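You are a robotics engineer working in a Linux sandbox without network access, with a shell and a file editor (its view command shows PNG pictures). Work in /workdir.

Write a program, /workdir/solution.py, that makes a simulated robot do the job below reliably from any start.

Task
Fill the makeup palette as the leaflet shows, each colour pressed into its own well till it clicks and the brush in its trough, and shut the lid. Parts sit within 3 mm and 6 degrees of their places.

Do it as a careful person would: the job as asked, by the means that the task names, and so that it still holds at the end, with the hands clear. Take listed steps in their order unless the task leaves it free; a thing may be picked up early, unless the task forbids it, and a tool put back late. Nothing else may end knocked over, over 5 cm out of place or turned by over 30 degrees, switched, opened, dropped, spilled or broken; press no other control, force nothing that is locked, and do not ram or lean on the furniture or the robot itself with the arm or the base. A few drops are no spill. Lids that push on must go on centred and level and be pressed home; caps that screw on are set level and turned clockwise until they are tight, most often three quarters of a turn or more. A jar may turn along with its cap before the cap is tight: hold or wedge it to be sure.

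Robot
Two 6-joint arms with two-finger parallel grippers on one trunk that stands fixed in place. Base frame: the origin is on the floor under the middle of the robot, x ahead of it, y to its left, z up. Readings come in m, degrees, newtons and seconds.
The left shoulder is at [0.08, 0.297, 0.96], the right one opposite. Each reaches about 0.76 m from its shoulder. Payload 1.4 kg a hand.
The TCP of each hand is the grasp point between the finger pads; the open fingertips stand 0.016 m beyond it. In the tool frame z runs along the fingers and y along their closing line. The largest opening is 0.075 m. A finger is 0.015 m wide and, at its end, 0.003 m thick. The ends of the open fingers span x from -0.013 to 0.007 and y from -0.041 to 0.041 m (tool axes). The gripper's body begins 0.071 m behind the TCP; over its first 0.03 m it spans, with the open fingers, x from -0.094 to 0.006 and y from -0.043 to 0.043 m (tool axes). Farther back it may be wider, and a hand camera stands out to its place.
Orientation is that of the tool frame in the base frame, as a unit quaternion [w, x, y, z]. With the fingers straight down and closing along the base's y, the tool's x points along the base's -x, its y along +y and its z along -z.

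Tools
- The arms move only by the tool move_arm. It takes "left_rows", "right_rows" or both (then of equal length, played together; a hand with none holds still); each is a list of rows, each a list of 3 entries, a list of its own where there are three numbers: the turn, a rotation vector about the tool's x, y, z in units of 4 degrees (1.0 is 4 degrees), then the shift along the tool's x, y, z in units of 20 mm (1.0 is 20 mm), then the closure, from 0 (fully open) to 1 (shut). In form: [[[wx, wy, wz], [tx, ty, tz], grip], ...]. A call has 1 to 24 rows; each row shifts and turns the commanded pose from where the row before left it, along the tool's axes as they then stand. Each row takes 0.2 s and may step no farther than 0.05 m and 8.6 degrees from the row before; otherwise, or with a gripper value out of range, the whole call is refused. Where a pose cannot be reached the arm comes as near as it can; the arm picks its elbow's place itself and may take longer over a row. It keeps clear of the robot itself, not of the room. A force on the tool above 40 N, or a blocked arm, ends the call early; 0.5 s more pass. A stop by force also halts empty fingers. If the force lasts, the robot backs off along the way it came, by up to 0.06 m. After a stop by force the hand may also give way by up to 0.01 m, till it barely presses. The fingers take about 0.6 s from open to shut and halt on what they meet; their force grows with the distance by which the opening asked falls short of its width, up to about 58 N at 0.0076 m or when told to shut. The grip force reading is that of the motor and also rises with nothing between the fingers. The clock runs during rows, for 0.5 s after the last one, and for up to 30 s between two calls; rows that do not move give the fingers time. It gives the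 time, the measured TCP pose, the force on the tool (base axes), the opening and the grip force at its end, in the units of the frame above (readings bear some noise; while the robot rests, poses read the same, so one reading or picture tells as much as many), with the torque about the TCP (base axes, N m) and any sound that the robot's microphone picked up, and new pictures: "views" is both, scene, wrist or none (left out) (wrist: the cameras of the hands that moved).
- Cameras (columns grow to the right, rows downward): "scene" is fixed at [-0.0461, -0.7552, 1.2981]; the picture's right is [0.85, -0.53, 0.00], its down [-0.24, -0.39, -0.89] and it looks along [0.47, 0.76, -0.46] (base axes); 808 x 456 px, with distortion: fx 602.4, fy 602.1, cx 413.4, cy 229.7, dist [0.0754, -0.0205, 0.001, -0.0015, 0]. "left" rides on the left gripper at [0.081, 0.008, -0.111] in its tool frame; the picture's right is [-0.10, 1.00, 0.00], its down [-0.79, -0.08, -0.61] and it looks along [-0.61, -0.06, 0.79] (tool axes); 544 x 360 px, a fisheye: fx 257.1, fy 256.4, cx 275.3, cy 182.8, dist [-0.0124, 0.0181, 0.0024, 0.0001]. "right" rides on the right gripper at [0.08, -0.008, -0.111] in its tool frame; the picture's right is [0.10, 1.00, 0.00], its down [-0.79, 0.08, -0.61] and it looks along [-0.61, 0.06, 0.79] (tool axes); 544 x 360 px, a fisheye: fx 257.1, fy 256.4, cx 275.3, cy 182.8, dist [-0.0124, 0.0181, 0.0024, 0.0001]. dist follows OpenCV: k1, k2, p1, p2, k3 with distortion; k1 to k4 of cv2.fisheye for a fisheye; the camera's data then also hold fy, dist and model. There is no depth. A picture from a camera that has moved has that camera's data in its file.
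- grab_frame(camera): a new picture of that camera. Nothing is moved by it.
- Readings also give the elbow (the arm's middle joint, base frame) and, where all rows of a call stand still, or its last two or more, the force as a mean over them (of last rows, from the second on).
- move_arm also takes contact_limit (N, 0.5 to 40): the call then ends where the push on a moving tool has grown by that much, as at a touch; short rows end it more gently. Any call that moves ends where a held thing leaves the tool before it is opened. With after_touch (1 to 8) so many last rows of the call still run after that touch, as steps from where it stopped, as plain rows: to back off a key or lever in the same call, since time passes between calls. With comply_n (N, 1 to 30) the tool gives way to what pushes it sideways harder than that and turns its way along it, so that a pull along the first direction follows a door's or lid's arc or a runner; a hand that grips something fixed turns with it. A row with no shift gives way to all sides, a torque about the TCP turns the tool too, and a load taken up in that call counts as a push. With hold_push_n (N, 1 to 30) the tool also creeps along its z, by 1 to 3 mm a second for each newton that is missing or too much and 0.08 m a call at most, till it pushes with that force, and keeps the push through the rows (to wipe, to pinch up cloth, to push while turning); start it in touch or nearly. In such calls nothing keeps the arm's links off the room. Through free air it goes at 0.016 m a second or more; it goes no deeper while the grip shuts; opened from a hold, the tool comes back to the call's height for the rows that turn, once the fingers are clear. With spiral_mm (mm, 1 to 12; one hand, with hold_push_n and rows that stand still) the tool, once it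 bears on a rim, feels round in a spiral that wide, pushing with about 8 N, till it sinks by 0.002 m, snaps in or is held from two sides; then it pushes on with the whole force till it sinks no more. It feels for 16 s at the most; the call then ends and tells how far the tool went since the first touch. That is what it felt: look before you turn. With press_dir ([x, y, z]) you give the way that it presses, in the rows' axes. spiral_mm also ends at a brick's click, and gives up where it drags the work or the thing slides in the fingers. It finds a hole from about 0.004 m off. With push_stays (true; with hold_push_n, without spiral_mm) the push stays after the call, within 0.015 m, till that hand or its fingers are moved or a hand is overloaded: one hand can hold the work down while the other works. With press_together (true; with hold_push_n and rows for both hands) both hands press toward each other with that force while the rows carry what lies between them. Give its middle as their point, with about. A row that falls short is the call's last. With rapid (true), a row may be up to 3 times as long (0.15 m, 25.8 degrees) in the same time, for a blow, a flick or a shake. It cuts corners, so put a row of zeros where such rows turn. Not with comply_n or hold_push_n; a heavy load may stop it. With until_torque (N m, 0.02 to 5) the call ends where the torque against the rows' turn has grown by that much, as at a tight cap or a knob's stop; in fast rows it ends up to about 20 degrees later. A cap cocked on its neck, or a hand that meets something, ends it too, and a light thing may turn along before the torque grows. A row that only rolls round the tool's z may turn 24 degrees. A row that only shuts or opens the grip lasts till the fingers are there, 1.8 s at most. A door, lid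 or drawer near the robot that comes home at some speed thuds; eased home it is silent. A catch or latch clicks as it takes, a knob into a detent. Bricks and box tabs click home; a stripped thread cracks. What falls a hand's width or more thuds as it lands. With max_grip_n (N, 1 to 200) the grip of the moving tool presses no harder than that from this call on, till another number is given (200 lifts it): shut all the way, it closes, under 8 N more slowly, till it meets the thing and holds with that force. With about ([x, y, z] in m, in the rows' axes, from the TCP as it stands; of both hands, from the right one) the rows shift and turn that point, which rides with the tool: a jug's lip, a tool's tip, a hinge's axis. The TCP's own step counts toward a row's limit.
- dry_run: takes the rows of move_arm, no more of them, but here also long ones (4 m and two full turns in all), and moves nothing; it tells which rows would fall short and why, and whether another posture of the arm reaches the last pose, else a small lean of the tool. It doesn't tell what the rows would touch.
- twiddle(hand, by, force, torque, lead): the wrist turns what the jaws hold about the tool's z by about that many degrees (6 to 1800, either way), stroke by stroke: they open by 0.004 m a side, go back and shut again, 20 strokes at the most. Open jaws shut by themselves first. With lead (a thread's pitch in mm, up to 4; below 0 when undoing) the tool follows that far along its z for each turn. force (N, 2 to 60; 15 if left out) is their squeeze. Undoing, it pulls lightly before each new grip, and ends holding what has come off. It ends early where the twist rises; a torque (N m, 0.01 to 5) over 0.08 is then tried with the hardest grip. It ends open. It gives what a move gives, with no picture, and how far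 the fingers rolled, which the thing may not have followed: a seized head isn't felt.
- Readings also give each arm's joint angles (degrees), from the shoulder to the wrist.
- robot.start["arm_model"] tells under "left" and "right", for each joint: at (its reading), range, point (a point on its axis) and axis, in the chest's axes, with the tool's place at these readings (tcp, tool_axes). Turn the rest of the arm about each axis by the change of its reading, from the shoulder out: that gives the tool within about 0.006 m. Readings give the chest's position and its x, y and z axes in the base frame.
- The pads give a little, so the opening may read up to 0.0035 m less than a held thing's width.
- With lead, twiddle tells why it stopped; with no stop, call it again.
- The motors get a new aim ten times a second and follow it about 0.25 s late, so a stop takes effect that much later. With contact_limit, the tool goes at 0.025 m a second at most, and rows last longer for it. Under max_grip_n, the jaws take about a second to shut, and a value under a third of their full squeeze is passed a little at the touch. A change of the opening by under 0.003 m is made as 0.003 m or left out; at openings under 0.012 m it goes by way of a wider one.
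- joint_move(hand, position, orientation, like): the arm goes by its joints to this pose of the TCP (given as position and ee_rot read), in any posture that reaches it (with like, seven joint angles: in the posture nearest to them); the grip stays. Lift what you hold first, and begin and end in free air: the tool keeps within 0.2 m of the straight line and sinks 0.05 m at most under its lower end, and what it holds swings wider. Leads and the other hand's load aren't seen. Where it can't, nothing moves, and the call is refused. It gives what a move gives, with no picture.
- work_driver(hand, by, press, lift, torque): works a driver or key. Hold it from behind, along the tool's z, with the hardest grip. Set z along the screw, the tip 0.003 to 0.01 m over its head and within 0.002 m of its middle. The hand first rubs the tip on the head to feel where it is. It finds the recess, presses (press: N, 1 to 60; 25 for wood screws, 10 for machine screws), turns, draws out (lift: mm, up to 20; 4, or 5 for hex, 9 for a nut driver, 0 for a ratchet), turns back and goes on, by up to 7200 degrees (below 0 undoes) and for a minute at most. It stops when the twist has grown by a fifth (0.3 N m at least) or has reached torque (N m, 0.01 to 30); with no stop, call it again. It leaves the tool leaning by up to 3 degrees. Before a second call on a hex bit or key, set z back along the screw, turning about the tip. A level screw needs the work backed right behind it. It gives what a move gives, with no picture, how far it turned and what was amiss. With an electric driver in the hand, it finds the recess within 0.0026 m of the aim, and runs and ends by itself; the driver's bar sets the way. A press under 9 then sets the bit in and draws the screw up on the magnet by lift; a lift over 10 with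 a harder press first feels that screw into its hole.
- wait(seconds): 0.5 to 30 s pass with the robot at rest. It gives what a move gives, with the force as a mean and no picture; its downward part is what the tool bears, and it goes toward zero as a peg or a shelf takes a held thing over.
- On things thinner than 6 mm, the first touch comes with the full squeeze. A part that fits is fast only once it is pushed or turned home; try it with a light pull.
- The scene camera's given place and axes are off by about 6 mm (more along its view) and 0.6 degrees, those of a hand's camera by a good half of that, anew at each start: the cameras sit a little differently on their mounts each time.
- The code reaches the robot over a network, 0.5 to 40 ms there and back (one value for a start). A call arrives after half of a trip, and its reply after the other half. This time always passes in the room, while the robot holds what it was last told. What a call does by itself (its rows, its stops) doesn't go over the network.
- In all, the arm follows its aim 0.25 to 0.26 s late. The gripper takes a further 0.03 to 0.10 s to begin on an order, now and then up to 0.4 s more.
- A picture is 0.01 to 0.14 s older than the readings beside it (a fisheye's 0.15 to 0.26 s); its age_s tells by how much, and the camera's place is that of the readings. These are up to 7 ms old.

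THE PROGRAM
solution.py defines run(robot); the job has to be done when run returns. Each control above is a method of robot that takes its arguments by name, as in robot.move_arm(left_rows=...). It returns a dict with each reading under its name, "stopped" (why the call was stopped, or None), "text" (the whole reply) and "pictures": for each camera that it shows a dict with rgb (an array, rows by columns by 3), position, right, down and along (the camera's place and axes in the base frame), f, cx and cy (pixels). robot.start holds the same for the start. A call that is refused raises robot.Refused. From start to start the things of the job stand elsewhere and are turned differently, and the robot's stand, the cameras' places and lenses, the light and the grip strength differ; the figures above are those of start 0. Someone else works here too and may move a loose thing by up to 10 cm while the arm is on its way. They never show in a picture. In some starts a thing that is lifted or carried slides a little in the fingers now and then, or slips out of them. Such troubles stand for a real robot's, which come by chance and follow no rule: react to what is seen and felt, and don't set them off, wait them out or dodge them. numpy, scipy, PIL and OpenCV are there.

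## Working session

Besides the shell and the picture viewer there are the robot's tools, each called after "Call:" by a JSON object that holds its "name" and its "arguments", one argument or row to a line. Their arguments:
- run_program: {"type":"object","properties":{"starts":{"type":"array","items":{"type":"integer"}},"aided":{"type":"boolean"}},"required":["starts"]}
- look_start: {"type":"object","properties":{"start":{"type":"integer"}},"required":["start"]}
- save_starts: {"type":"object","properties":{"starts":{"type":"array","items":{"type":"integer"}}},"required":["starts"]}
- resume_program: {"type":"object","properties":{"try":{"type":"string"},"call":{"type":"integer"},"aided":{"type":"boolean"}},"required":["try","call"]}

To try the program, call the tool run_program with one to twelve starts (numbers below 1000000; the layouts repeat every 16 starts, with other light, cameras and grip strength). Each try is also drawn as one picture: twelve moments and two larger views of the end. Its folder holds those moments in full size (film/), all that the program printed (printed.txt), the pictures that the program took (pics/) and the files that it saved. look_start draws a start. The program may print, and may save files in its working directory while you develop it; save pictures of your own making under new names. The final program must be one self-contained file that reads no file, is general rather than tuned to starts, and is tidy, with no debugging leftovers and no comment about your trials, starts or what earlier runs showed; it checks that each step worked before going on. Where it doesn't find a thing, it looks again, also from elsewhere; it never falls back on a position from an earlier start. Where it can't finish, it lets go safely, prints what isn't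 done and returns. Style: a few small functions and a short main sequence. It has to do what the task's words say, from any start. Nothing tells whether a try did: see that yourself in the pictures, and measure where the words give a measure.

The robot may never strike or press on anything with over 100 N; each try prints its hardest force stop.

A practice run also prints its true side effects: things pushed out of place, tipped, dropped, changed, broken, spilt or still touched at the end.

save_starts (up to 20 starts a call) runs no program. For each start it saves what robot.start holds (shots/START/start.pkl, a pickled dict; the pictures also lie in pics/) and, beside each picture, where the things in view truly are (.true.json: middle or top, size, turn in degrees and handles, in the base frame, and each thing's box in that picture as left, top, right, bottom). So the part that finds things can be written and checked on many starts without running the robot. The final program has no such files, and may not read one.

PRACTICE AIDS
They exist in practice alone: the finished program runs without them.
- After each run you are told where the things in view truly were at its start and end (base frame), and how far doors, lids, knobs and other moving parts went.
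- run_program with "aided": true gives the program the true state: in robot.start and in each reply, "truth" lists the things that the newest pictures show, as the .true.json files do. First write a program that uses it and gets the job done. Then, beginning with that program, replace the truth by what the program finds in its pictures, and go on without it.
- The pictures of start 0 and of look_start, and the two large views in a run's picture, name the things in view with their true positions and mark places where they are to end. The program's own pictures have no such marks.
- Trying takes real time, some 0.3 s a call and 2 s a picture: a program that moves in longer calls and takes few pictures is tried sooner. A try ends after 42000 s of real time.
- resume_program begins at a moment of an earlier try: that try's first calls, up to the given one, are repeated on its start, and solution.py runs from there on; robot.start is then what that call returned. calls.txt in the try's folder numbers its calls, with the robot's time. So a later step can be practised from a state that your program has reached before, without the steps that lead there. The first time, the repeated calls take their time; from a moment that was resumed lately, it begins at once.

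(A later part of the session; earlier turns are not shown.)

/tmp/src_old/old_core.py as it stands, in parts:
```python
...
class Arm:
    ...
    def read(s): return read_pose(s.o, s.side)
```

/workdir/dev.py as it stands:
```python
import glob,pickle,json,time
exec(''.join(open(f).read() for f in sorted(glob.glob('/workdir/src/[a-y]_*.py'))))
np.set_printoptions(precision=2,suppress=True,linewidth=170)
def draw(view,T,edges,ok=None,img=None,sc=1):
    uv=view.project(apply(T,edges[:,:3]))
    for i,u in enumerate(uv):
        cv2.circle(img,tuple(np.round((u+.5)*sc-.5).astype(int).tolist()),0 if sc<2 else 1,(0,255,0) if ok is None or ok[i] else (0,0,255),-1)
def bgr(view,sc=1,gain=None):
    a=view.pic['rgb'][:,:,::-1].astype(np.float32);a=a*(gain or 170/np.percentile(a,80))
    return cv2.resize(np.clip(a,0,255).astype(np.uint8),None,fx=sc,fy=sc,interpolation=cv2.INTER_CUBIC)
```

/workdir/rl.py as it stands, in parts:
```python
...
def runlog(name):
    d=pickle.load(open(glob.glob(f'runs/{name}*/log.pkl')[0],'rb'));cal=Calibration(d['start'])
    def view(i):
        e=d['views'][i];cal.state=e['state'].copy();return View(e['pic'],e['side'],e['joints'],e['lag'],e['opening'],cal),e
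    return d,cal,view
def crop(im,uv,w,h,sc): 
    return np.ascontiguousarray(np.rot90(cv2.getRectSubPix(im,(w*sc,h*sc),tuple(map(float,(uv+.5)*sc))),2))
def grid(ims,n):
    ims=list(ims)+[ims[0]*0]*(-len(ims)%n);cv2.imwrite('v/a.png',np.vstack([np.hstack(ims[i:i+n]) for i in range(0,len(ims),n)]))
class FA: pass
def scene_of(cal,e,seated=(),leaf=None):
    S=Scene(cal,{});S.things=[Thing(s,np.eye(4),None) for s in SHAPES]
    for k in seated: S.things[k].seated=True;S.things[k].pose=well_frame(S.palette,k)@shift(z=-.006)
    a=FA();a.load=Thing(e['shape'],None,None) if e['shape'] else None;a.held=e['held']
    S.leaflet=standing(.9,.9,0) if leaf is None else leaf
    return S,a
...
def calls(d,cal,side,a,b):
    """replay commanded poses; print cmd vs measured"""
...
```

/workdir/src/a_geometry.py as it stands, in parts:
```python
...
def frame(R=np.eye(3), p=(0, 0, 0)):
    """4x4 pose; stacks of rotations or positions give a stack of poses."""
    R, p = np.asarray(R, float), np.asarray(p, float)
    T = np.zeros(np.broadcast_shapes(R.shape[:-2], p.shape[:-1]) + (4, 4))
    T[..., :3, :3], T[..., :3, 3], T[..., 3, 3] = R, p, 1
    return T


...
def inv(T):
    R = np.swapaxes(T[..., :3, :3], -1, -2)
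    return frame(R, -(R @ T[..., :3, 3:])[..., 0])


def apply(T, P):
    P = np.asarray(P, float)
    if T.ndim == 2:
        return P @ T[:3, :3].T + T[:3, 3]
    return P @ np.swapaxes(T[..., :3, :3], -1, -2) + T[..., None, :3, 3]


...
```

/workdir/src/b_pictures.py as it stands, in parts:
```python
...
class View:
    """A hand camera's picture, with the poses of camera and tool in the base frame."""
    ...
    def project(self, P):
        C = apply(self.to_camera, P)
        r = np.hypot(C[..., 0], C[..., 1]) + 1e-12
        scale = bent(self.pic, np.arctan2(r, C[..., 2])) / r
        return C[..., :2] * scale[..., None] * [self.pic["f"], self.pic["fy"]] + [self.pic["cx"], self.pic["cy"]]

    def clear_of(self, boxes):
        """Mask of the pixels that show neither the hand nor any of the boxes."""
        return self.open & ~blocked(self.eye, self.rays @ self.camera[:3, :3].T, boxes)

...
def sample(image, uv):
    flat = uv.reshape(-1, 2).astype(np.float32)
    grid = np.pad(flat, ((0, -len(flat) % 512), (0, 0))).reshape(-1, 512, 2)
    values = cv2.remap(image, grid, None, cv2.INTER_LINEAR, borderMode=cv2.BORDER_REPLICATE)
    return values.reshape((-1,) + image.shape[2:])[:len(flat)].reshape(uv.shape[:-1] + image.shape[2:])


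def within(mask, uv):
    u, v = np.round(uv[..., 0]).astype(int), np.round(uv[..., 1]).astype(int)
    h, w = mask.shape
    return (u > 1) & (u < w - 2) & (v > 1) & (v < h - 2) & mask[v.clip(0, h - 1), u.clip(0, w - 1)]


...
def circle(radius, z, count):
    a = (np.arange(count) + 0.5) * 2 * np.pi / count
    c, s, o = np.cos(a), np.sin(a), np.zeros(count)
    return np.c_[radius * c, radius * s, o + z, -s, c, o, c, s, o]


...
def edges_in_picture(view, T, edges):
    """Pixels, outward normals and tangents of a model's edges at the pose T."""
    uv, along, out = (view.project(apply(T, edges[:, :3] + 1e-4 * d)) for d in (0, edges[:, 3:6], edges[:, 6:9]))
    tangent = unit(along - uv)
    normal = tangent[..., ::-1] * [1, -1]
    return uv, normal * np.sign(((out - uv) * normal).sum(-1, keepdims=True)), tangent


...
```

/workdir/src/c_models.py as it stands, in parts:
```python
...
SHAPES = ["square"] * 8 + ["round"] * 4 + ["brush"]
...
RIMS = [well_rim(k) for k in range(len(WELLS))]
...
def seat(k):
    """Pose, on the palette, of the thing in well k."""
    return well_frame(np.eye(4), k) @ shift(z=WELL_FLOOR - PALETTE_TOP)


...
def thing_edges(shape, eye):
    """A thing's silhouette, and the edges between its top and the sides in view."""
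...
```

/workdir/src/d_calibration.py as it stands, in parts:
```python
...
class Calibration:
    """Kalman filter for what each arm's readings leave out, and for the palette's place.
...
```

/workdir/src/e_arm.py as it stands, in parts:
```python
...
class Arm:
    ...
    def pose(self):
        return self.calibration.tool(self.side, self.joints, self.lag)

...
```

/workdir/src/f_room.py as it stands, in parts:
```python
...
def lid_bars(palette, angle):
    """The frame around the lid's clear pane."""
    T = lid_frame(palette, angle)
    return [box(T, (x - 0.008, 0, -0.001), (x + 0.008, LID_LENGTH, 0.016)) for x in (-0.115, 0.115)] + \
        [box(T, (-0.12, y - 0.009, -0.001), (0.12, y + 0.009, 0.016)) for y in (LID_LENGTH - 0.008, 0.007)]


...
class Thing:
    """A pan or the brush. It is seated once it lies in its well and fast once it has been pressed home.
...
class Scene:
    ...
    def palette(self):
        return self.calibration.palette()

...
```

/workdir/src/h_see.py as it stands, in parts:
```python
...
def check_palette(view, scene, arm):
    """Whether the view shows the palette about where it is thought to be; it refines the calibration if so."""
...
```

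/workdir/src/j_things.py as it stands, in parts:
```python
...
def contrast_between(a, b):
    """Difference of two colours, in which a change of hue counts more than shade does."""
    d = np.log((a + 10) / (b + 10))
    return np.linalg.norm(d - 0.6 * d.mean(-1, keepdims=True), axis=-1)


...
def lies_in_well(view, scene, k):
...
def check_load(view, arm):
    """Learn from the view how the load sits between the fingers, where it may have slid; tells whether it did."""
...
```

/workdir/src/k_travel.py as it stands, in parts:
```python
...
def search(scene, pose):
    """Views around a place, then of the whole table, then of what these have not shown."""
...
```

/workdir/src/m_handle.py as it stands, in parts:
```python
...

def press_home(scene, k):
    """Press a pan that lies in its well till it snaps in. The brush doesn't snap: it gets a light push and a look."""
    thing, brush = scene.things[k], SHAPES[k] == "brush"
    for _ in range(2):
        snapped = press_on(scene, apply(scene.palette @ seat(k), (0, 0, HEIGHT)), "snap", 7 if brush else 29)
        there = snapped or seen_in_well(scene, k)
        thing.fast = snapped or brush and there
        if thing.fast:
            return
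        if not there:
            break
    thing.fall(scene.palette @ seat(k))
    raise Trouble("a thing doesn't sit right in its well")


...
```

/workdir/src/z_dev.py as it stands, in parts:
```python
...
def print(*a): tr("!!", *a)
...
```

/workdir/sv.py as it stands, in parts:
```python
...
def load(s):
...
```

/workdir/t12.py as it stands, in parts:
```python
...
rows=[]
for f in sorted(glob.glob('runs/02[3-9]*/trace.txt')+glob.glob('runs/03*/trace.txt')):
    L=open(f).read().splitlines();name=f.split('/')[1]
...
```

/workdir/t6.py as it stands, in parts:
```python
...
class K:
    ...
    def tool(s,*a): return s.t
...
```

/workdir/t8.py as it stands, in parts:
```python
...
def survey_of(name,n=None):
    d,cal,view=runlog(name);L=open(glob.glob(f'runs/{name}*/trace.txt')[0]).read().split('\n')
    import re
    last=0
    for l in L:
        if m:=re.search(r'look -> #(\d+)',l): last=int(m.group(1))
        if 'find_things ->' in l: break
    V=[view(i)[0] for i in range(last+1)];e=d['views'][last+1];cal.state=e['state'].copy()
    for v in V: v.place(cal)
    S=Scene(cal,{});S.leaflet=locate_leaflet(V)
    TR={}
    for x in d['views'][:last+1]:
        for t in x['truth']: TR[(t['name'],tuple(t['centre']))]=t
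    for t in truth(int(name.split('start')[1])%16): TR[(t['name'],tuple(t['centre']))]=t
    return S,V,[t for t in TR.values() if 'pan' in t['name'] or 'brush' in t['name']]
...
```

View /workdir/v/a.png

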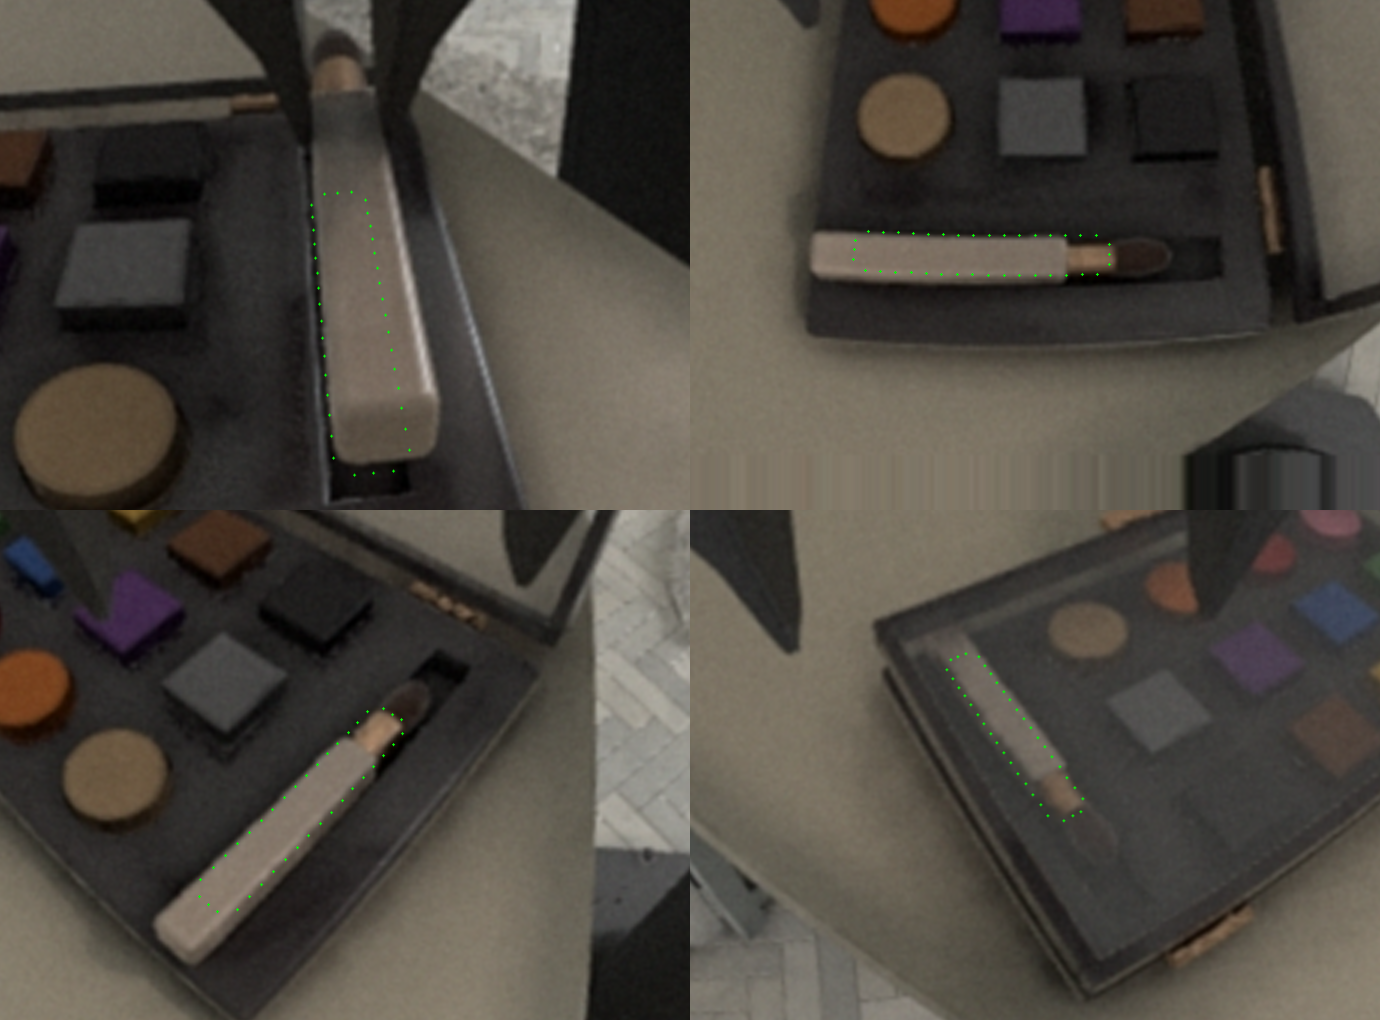

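```bash
cd /workdir; export OMP_NUM_THREADS=1 OPENBLAS_NUM_THREADS=1; cat > ta.py <<'E'
from rl import *
d,cal,view=runlog('034_start223')
ims=[]
v,e=view(68);S,a=scene_of(cal,e)
im=cv2.resize(cv2.cvtColor(v.pic['rgb'],cv2.COLOR_RGB2BGR),None,fx=3,fy=3,interpolation=cv2.INTER_CUBIC)
place=v.tool@e['held']
ed=thing_edges('brush',apply(inv(place),v.eye))
for p in v.project(apply(place,ed[:,:3])): cv2.circle(im,tuple(((p+.5)*3).astype(int)),1,(0,255,0),-1)
for p in v.project(apply(S.palette,RIMS[12][:,:3])): cv2.circle(im,tuple(((p+.5)*3).astype(int)),1,(0,0,255),-1)
ims.append(crop(im,v.project(apply(place,(0,0,.013))),230,230,3))
v,e=view(67)
im=cv2.resize(cv2.cvtColor(v.pic['rgb'],cv2.COLOR_RGB2BGR),None,fx=3,fy=3,interpolation=cv2.INTER_CUBIC)
ims.append(crop(im,v.project(apply(v.tool,(0,0,.013))),230,230,3))
grid(ims,2)
np.set_printoptions(precision=1,suppress=True,linewidth=200)
calls(d,cal,'left',718,741)
E
python ta.py; grep -n "def tipped" -A16 src/*.py; grep -n "^WAYS" src/*.py;  cat t14.py
```

```text
718 1 p [346.9 131.2 810.3] cmd-meas [-0.3  1.1  2.1] dq [ 0.5 -0.3  0.1  0.5 -0.8 -0.8] F [ 3.6 -2.6 -0.3] op 11.8
719 4 p [351.1 124.1 782.9] cmd-meas [ 2.5 -3.6  0.1] dq [-0.1  0.5 -0.7 -0.1 -0.5  0.4] F [-3.2  2.2  1. ] op 11.8
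720 2 p [353.  121.8 778.1] cmd-meas [-3.6  0.2 -5.9] dq [ 0.1  1.2 -0.  -0.  -0.6 -0. ] F [-1.3  1.1  4.4] op 11.8
721 2 p [353.2 121.9 778.1] cmd-meas [-1.1 -0.4 -7.4] dq [ 0.1  1.6 -0.3 -0.4 -0.5 -0.1] F [-2.6  0.4  5.9] op 11.8
722 2 p [351.4 123.5 789.4] cmd-meas [ 5.5 -3.2  6.7] dq [ 0.  -0.5 -1.1  0.7 -0.3 -0.2] F [ 1.   0.5 -3.3] op 11.8
723 4 p [338.6 125.8 789.5] cmd-meas [ 0.1 -1.   2.9] dq [ 0.2 -0.7  0.6 -0.8 -0.6 -0.3] F [ 3.  -2.1 -2.3] op 11.8
724 1 p [337.  127.3 783. ] cmd-meas [-2.7 -0.7 -2.1] dq [-0.1  0.4  0.1  0.1 -0.4 -0.2] F [-0.9 -0.3  2.9] op 11.8
725 2 p [341.  126.2 776.1] cmd-meas [-1.9 -0.7 -1.9] dq [-0.2  0.4 -0.   0.1 -0.1 -0.1] F [-1.   1.2  4.5] op 11.8
726 5 p [336.9 132.7 776.5] cmd-meas [-9.7  8.6 -3.5] dq [ 0.7 -0.5  0.4  3.   0.1 -0.5] F [ 5.5 -2.7 -2.1] op 11.8
727 8 p [347.1 129.  774.7] cmd-meas [-3.4 -0.1 -5.1] dq [-0.4  1.3 -0.6  0.8  0.2 -0.4] F [-4.1  3.1  3.2] op 11.8
728 1 p [347.6 129.1 774.8] cmd-meas [ 0.4 -0.7  0.4] dq [ 0.1  0.1 -0.3  0.3 -0.3 -0.1] F [ 4.1 -0.9  0.3] op 11.8
729 1 p [348.  129.  774.7] cmd-meas [ 0.  -0.5  0.5] dq [ 0.1  0.  -0.1  0.2 -0.3  0. ] F [0.9 0.3 0.5] op 24.1
730 3 p [345.6 127.3 799.3] cmd-meas [ 5.3 -1.1  6.4] dq [ 0.2 -0.5 -1.1  1.   0.  -0.3] F [ 0.2 -0.2 -2.9] op 24.1
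731 1 p [345.8 127.3 799.3] cmd-meas [ 5.1 -1.1  6.4] dq [ 0.2 -0.5 -1.   1.   0.  -0.3] F [-0.7  0.6 -2.1] op 0.0
732 6 p [342.4 122.7 794.5] cmd-meas [ 2.9 -1.6 -0.2] dq [-0.2  0.3 -0.5 -0.3  0.5  0.3] F [-3.8  2.1  0.9] op 0.0
733 2 p [343.7 121.1 784.6] cmd-meas [-2.6  2.  -4.7] dq [-0.1  0.6  0.4 -0.4  0.3  0.1] F [0.  0.2 1.5] op 0.0
734 1 p [343.1 118.3 783.2] cmd-meas [-2.5  2.6 -4.6] dq [ 0.1  0.6  0.4 -0.3  0.1  0. ] F [0.5 0.1 2. ] op 0.0
735 3 p [342.3 119.8 778.6] cmd-meas [-2.   2.6 -9.8] dq [ 0.1  1.7  0.2 -0.9  0.  -0.5] F [-0.6  1.   6.5] op 0.0
736 2 p [343.2 120.7 778.4] cmd-meas [  0.7   0.  -11. ] dq [ 0.   1.9  0.2 -1.8 -0.  -0.5] F [-6.1  3.5  9.7] op 0.0
737 2 p [342.1 119.9 778.3] cmd-meas [-10.4   7.6 -12.4] dq [ 0.1  1.8  1.  -0.1  0.  -0.2] F [ 1.5 -1.9  8.2] op 0.0
738 3 p [343.6 121.1 779. ] cmd-meas [-0.3  0.1 -0.7] dq [-0.   0.1  0.1 -0.1  0.  -0.1] F [-0.4  0.6  2. ] op 0.0
739 4 p [341.5 121.  807.8] cmd-meas [ 4.7 -2.5  7.2] dq [ 0.  -0.7 -1.   0.7  0.1 -0. ] F [ 1.1 -1.  -3.3] op 0.0
740 1 p [341.  120.1 808.8] cmd-meas [ 5.  -1.9  6.2] dq [ 0.2 -0.6 -0.9  0.6 -0.  -0.2] F [ 0.3  0.2 -2.5] op 75.1
src/g_plan.py:29:def tipped(shape, way, back=1.0, lean=1.0):
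src/g_plan.py-30-    """A thing over its well, drawn back from one corner and leaning so that this corner dips in first."""
src/g_plan.py-31-    corner, slope = np.r_[np.multiply(way, CORNER[shape]), 0], lean * rad(np.multiply(way, SLOPE[shape]))
src/g_plan.py-32-    return frame(turn([-slope[1], slope[0], 0]), corner - back * BACK[shape] * np.r_[way, 0]) @ frame(p=-corner)
src/g_plan.py-33-
src/g_plan.py-34-
src/g_plan.py-35-CORNER = {"square": (0.014, 0.014), "round": (0.0106, 0.0106), "brush": (0.055, 0.0065)}
src/g_plan.py-36-SLOPE = {"square": (14, 14), "round": (14, 14), "brush": (3.5, 24)}
src/g_plan.py-37-BACK = {"square": 0.006, "round": 0.006, "brush": 0.005}
src/g_plan.py-38-
src/g_plan.py-39-
src/g_plan.py-40-def margins(scene, side, poses, opening, boxes, touched=()):
src/g_plan.py-41-    """Angle left to the joints' ends and distance left to the boxes. Only the fingers may meet the table and touched."""
src/g_plan.py-42-    q = scene.calibration.joints(side, poses)
src/g_plan.py-43-    room, distance = joint_room(q), np.full(q.shape[:-1], -1.0)
src/g_plan.py-44-    able = room > rad(3)
src/g_plan.py-45-    centres, radii = arm_spheres(side, inverse(side, poses[able]), opening)
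src/g_plan.py:8:WAYS = [(1, 1), (1, -1), (-1, 1), (-1, -1)]
from rl import *
import re
R=[]
for f in sorted(glob.glob('runs/02[6-9]*/trace.txt')+glob.glob('runs/0[3-9]*/trace.txt')):
    L=open(f).read().splitlines();d=pickle.load(open(f.replace('trace.txt','log.pkl'),'rb'))
    for l in L:
        w=l.split()
        if len(w)>5 and w[2]=='fill': k,c,side,tilt=int(w[3]),float(w[4]),w[5],float(w[6]);n=0
        if 'ease_in ->' in l:
            o=d['log'][int(w[1])-1]['o'];q=np.degrees(inverse(side,read_pose(o,side)));R.append((w[4]=='True',k,tilt,n,*q));n+=1
R=np.array(R);np.save('/tmp/ease.npy',R);F=R[R[:,3]==0]
def tab(name,x,bins):
    print(name,' '.join('[%g,%g):%d/%d'%(a,b,F[(x>=a)&(x<b),0].sum(),((x>=a)&(x<b)).sum()) for a,b in zip(bins,bins[1:])))
tab('J3',F[:,6],[-70,-52,-46,-40,-34,-28,-20,0,30,90]);tab('tilt',F[:,2],[-30,0,10,15,22,30,36,41,60]);tab('k',F[:,1],[0,4,8,12,13]);tab('J5',abs(F[:,8]),[0,5,10,20,30,60]);tab('J6',abs(F[:,9]),[0,20,45,70,120])
```

View /workdir/v/a.png

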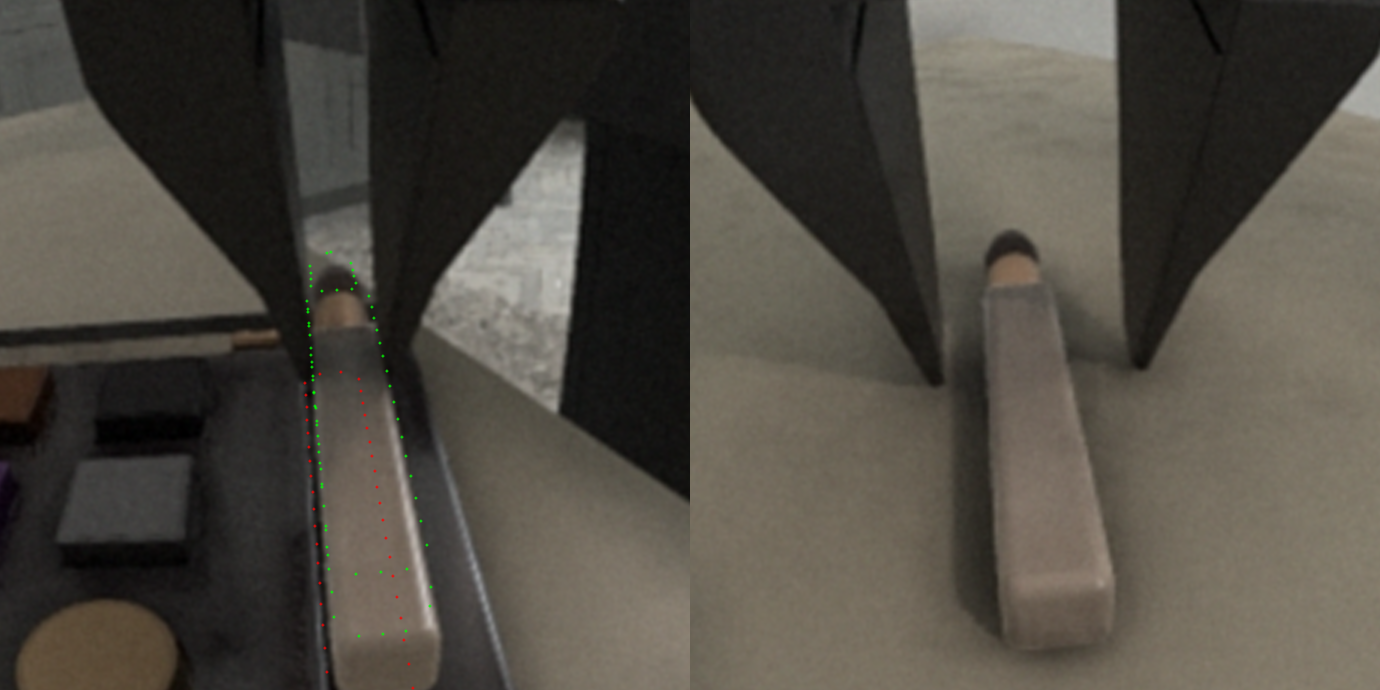

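```bash
cd /workdir; export OMP_NUM_THREADS=1 OPENBLAS_NUM_THREADS=1; cat > t15.py <<'E'
# cache brush views (in hand / in trough) of all runs
from rl import *
out=[]
for f in sorted(glob.glob('runs/02[3-9]*/trace.txt')+glob.glob('runs/0[3-9]*/trace.txt')):
    name=f.split('/')[1]
    L=open(f).read().splitlines();d=pickle.load(open(f.replace('trace.txt','log.pkl'),'rb'))
    last=None;k=None;n=0
    for l in L:
        w=l.split()
        if len(w)>3 and w[2]=='press_home': k=int(w[3])
        if 'look -> #' in l: last=int(l.split('#')[1].split()[0])
        if 'check_load ->' in l and d['views'][last]['shape']=='brush': out.append(('hand',name,last,l,d['start'],d['views'][last]))
        if 'lies_in_well ->' in l and k==12 and n<4: n+=1;out.append(('well',name,last,l,d['start'],d['views'][last]))
pickle.dump(out,open('/tmp/brush.pkl','wb'))
print(sum(o[0]=='hand' for o in out),sum(o[0]=='well' for o in out))
for o in out:
    if o[0]=='well' and 'False' in o[3]: print(o[:4])
E
python t15.py; cat dev.py; cat src/d_calibration.py
```

```text
130 57
('well', '030_start73', 58, ' 840.6 606  lies_in_well -> False')
('well', '034_start223', 69, '1063.8 743  lies_in_well -> False')
import glob,pickle,json,time
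exec(''.join(open(f).read() for f in sorted(glob.glob('/workdir/src/[a-y]_*.py'))))
np.set_printoptions(precision=2,suppress=True,linewidth=170)
def draw(view,T,edges,ok=None,img=None,sc=1):
    uv=view.project(apply(T,edges[:,:3]))
    for i,u in enumerate(uv):
        cv2.circle(img,tuple(np.round((u+.5)*sc-.5).astype(int).tolist()),0 if sc<2 else 1,(0,255,0) if ok is None or ok[i] else (0,0,255),-1)
def bgr(view,sc=1,gain=None):
    a=view.pic['rgb'][:,:,::-1].astype(np.float32);a=a*(gain or 170/np.percentile(a,80))
    return cv2.resize(np.clip(a,0,255).astype(np.uint8),None,fx=sc,fy=sc,interpolation=cv2.INTER_CUBIC)
# ---------------------------------------------------------------- self-calibration

class Calibration:
    """Kalman filter for what each arm's readings leave out, and for the palette's place.

    Per arm: joint offsets, sag per lever arm, gear play, tool offset and the camera's seat on its mount."""

    ARM_SPREAD = np.r_[rad([0.8, 2, 2.5, 2.5, 2, 3]), [1e-4, 0.02, 0.02, 0.05, 0.05, 1e-4], rad([0.1] * 6),
                       [0.002] * 3, [0.003] * 3, rad([0.4] * 3)]
    PLAY = rad([0.2, 0, 0, 0, 0.12, 0.1])

    def __init__(self, start):
        n = len(self.ARM_SPREAD)
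        self.part = {"left": np.arange(n), "right": np.arange(n, 2 * n)}
        self.state = np.zeros(2 * n + 3)
        self.doubt = np.diag(np.r_[self.ARM_SPREAD, self.ARM_SPREAD, 1, 1, 1] ** 2)
        self.seat = {s: inv(read_pose(start, s)) @ camera_pose(start["pictures"][s]) for s in SIDES}

    def joint_errors(self, side, q, lag, state):
        x = state[self.part[side]]
        *joints, tool = links(side, q)
        lever = sweeps(joints, (tool @ shift(-0.044, 0, -0.1))[..., :3, 3])[..., 2]
        return x[:6] - x[6:12] * lever + (x[12:18] - self.PLAY) * lag

    def tool(self, side, q, lag, state=None):
        """True tool pose at the read joint angles; lag tells, from -1 to 1, which way each joint is driven."""
        state = self.state if state is None else state
        return forward(side, q + self.joint_errors(side, q, lag, state)) @ frame(p=state[self.part[side]][18:21])

    def joints(self, side, T):
        """Joint readings at which the tool truly has the pose T."""
        q = inverse(side, T @ frame(p=-self.state[self.part[side]][18:21]))
        return q - self.joint_errors(side, q, 0, self.state)

    def mount(self, side, state=None):
        return nudge(self.seat[side], (self.state if state is None else state)[self.part[side]][21:])

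    def palette(self, state=None):
        return lying(*(self.state if state is None else state)[-3:])

    def palette_moved(self, pose, spread):
        self.state[-3:] = pose[0, 3], pose[1, 3], heading(pose)
        self.doubt[-3:, -3:] += np.diag([spread, spread, 10 * spread]) ** 2

    def absorb(self, side, miss_at, noise):
        """Take in a measurement, unless it is far off; miss_at(state) tells how a state differs from it."""
        state, J = self.state.copy(), np.zeros((len(noise), len(self.state)))
        for _ in range(2):
            miss = miss_at(state)
            for i in [*self.part[side], -3, -2, -1]:
                other = state.copy()
                other[i] += 1e-5
                J[:, i] = (miss_at(other) - miss) / 1e-5
            spread = J @ self.doubt @ J.T + noise
            gain, miss = self.doubt @ J.T @ np.linalg.inv(spread), miss + J @ (self.state - state)
            state = self.state - gain @ miss
        self.surprise = miss @ np.linalg.solve(spread, miss)
        if self.surprise < 40:
            self.state, self.doubt = state, self.doubt - gain @ J @ self.doubt
        return self.surprise < 40

    def absorb_fit(self, fit, predict, floor):
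        """predict(state) gives the fitted thing's pose in the camera's frame."""
        noise = 0.25 * np.linalg.inv(fit.information + np.eye(6)) + np.diag(floor) ** 2
        return self.absorb(fit.view.side, lambda x: between(fit.in_camera, predict(x)), noise)

    def see_fingers(self, fit):
        return self.absorb_fit(fit, lambda x: inv(self.mount(fit.view.side, x)), [0.0007] * 3 + [0.01] * 3)

    def see_palette(self, fit):
        def predict(x):
            view = fit.view
            return inv(self.tool(view.side, view.joints, view.lag, x) @ self.mount(view.side, x)) @ self.palette(x)
        floor = 0.0005 + 0.003 * np.linalg.norm(fit.in_camera[:3, 3])
        return self.absorb_fit(fit, predict, [floor] * 3 + [0.008, 0.008, 0.004])

    def feel(self, side, q, lag, points, height):
        """The lowest of these points of the tool rests on a face of known height."""
        def miss(x):
            return apply(self.tool(side, q, lag, x), points)[:, 2].min(keepdims=True) - height
        return self.absorb(side, miss, np.array([[0.001 ** 2]]))
```

```bash
cd /workdir; export OMP_NUM_THREADS=1 OPENBLAS_NUM_THREADS=1; cat > t16.py <<'E'
from rl import *
import re
B=pickle.load(open('/tmp/brush.pkl','rb'))
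SL=np.arange(-0.024,0.0241,0.001)
def profile(view,mask,pose,low=0):
    edges=thing_edges('brush',apply(inv(pose),view.eye));ends=edges[(np.abs(edges[:,3])<0.5)&(edges[:,2]>=low)]
    uv,normal,_=edges_in_picture(view,pose@frame(p=np.outer(SL,[1,0,0])),ends)
    step=contrast_between(sample(view.rgb,uv-1.5*normal),sample(view.rgb,uv+1.5*normal))
    seen=within(mask,uv)
    return (np.sqrt(step.clip(0,.5))*seen).sum(1)/np.maximum(seen.sum(1),.7*len(ends))
ims=[]
for kind,name,i,l,start,e in B:
    cal=Calibration(start);cal.state=e['state'].copy();v=View(e['pic'],e['side'],e['joints'],e['lag'],e['opening'],cal)
    if kind!=sys.argv[1]: continue
    if kind=='hand':
        fa=FA();fa.load=Thing('brush',None,None);fa.held=e['held'];g=check_load(v,fa);pose=v.tool@fa.held;p=profile(v,v.open,pose)
    else:
        S,a=scene_of(cal,e);S.arms={};
        class A: calibration=cal;side=e['side'];load=None
        S.things=[Thing(s,np.eye(4),None) for s in SHAPES]
        for t in S.things: t.seated=True
        check_palette(v,S,A);pose=S.palette@seat(12);g=lies_in_well(v,S,12);p=profile(v,v.clear_of(lid_bars(S.palette,S.lid)),pose,.005)
    b=p.argmax();far=np.abs(SL-SL[b])>.004
    m=re.search(r'err vs palette (\[.*?\])',l)
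    print(name,i,g,'best %3.0f  %.2f at0 %.2f second %.2f'%(SL[b]*1000,p[b],p[np.abs(SL)<.0025].max(),p[far].max()),m and m.group(1),'<<<' if abs(SL[b])>.0025 else '')
    if abs(SL[b])>.0025:
        im=bgr(v,3);draw(v,pose,thing_edges('brush',apply(inv(pose),v.eye)),None,im,3);ims.append(crop(im,v.project(apply(pose,(-.005,0,.006))),110,190,3))
if ims: grid(ims[:12],6)
E
python t16.py hand > /tmp/o.txt; grep '<<<' /tmp/o.txt; awk '{print $5}' /tmp/o.txt | sort -n | uniq -c | tr '\n' ';'; head -20 /tmp/o.txt
```

```text
023_start53 94 False best  -8  0.33 at0 0.28 second 0.29 [ 1.3 -9.5  3.5] <<<
023_start55 72 True best   9  0.49 at0 0.38 second 0.38 [ -0.5 -12.8   0.6] <<<
026_start54 61 True best   6  0.48 at0 0.31 second 0.31 [ 0.1 -9.8 -0.1] <<<
026_start58 74 True best  -4  0.25 at0 0.24 second 0.24 [4.2 0.8 0.3] <<<
027_start66 63 True best   6  0.45 at0 0.37 second 0.37 [ 0.7 -8.2  0.9] <<<
028_start65 57 True best   5  0.47 at0 0.35 second 0.35 [ 0.1 -9.2  1.7] <<<
028_start69 104 False best  -3  0.32 at0 0.30 second 0.30 [ -3.4 -10.6  -4.5] <<<
028_start69 107 False best  -4  0.40 at0 0.35 second 0.28 [-7.2 -1.4 -1.2] <<<
028_start74 61 False best   7  0.24 at0 0.18 second 0.18 [-5.2  6.7 -1.9] <<<
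029_start70 59 True best   6  0.48 at0 0.38 second 0.38 [  0.5 -12.6   3. ] <<<
030_start69 113 False best  -4  0.34 at0 0.29 second 0.31 [-7.8  2.1 -1.8] <<<
030_start69 122 True best  10  0.29 at0 0.28 second 0.28 [-2.3  1.2  1.4] <<<
030_start69 149 False best  21  0.29 at0 0.20 second 0.28 [ 3.2  7.  -0.4] <<<
030_start69 183 True best   7  0.32 at0 0.27 second 0.27 [-8.2 -0.7 -2.4] <<<
030_start69 189 False best   5  0.38 at0 0.25 second 0.24 [-6.4  1.3 -0.4] <<<
030_start73 54 False best  -4  0.43 at0 0.28 second 0.29 [ 0.9  3.1 -3. ] <<<
030_start78 23 True best   4  0.36 at0 0.28 second 0.28 [ 6.4 -8.5  1. ] <<<
030_start79 91 False best  12  0.21 at0 0.15 second 0.18 [-19.6   6.5   0.5] <<<
030_start79 94 False best -19  0.32 at0 0.29 second 0.30 [-21.6  -2.2   1.9] <<<
031_start101 274 False best  18  0.35 at0 0.33 second 0.33 [-2.   1.7  1.6] <<<
031_start69 92 False best  12  0.36 at0 0.28 second 0.34 [-1.2 -4.5 -1.3] <<<
031_start69 127 False best  -3  0.34 at0 0.28 second 0.27 [-2.5  2.9  1.9] <<<
031_start92 72 False best  -9  0.44 at0 0.21 second 0.27 [  8.4 -10.5   0.7] <<<
031_start95 94 True best  15  0.29 at0 0.28 second 0.28 [-2.2  2.3  2.9] <<<
031_start95 97 False best  -3  0.33 at0 0.29 second 0.26 [-0.3  2.  -1. ] <<<
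032_start117 120 False best   8  0.34 at0 0.27 second 0.30 [-3.3  1.9  2.8] <<<
032_start133 116 False best  -8  0.31 at0 0.23 second 0.29 [-3.  -3.8 -0.9] <<<
032_start149 97 False best   6  0.39 at0 0.30 second 0.31 [-7.9  5.7 -5.2] <<<
032_start165 112 False best   7  0.32 at0 0.22 second 0.24 [-2.6  4.7  1.9] <<<
033_start210 57 True best   6  0.47 at0 0.45 second 0.45 None <<<
033_start211 53 True best   8  0.40 at0 0.38 second 0.38 None <<<
033_start215 80 True best   6  0.45 at0 0.36 second 0.36 None <<<
034_start218 60 False best  18  0.25 at0 0.22 second 0.25 None <<<
034_start218 63 True best  -5  0.52 at0 0.48 second 0.48 None <<<
034_start220 71 False best  -3  0.42 at0 0.40 second 0.27 None <<<
034_start223 68 True best -10  0.49 at0 0.39 second 0.40 None <<<
      1 -19;      1 -10;      1 -9;      2 -8;      1 -5;      4 -4;      4 -3;     10 -1;     75 0;      4 1;      5 2;      1 4;      2 5;      6 6;      3 7;      2 8;      1 9;      1 10;      2 12;      1 15;      2 18;      1 21;023_start33 62 True best   0  0.53 at0 0.53 second 0.44 [ 0.5 -3.6  1.5] 
023_start35 54 True best   0  0.49 at0 0.49 second 0.36 [ 1.7 -1.8  0.6] 
023_start38 61 True best   0  0.47 at0 0.47 second 0.37 [ 0.9 -8.9  4. ] 
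023_start40 56 True best   0  0.46 at0 0.46 second 0.38 [ 0.5 -4.6  3.8] 
023_start53 94 False best  -8  0.33 at0 0.28 second 0.29 [ 1.3 -9.5  3.5] <<<
023_start53 97 True best   0  0.51 at0 0.51 second 0.38 [-0.1 -4.6  1. ] 
023_start55 69 True best   0  0.39 at0 0.39 second 0.30 [-1.3 -3.3  1.1] 
023_start55 72 True best   9  0.49 at0 0.38 second 0.38 [ -0.5 -12.8   0.6] <<<
026_start54 61 True best   6  0.48 at0 0.31 second 0.31 [ 0.1 -9.8 -0.1] <<<
026_start57 56 True best   0  0.43 at0 0.43 second 0.29 [ 0.5  0.1 -0.1] 
026_start58 74 True best  -4  0.25 at0 0.24 second 0.24 [4.2 0.8 0.3] <<<
026_start58 77 True best   0  0.48 at0 0.48 second 0.38 [ 1.   1.  -0.1] 
026_start58 78 True best   0  0.48 at0 0.48 second 0.44 [ 0.4 -1.3 -0.4] 
026_start61 74 True best   0  0.46 at0 0.46 second 0.37 [ 0.7 -4.   1.5] 
026_start62 70 True best  -1  0.51 at0 0.51 second 0.33 [ 0.3 -4.4  1.5] 
026_start63 15 True best   1  0.29 at0 0.29 second 0.26 [5.1 5.8 3.7] 
026_start63 61 True best  -1  0.47 at0 0.47 second 0.37 [0.6 3.2 2.5] 
027_start59 64 True best   0  0.49 at0 0.49 second 0.40 [ 0.4 -3.8  2.9] 
027_start60 100 False best   1  0.41 at0 0.41 second 0.27 [-0.8 -1.5  0.6] 
027_start60 103 True best   0  0.52 at0 0.52 second 0.43 [-0.2 -2.2  2.7] 
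```

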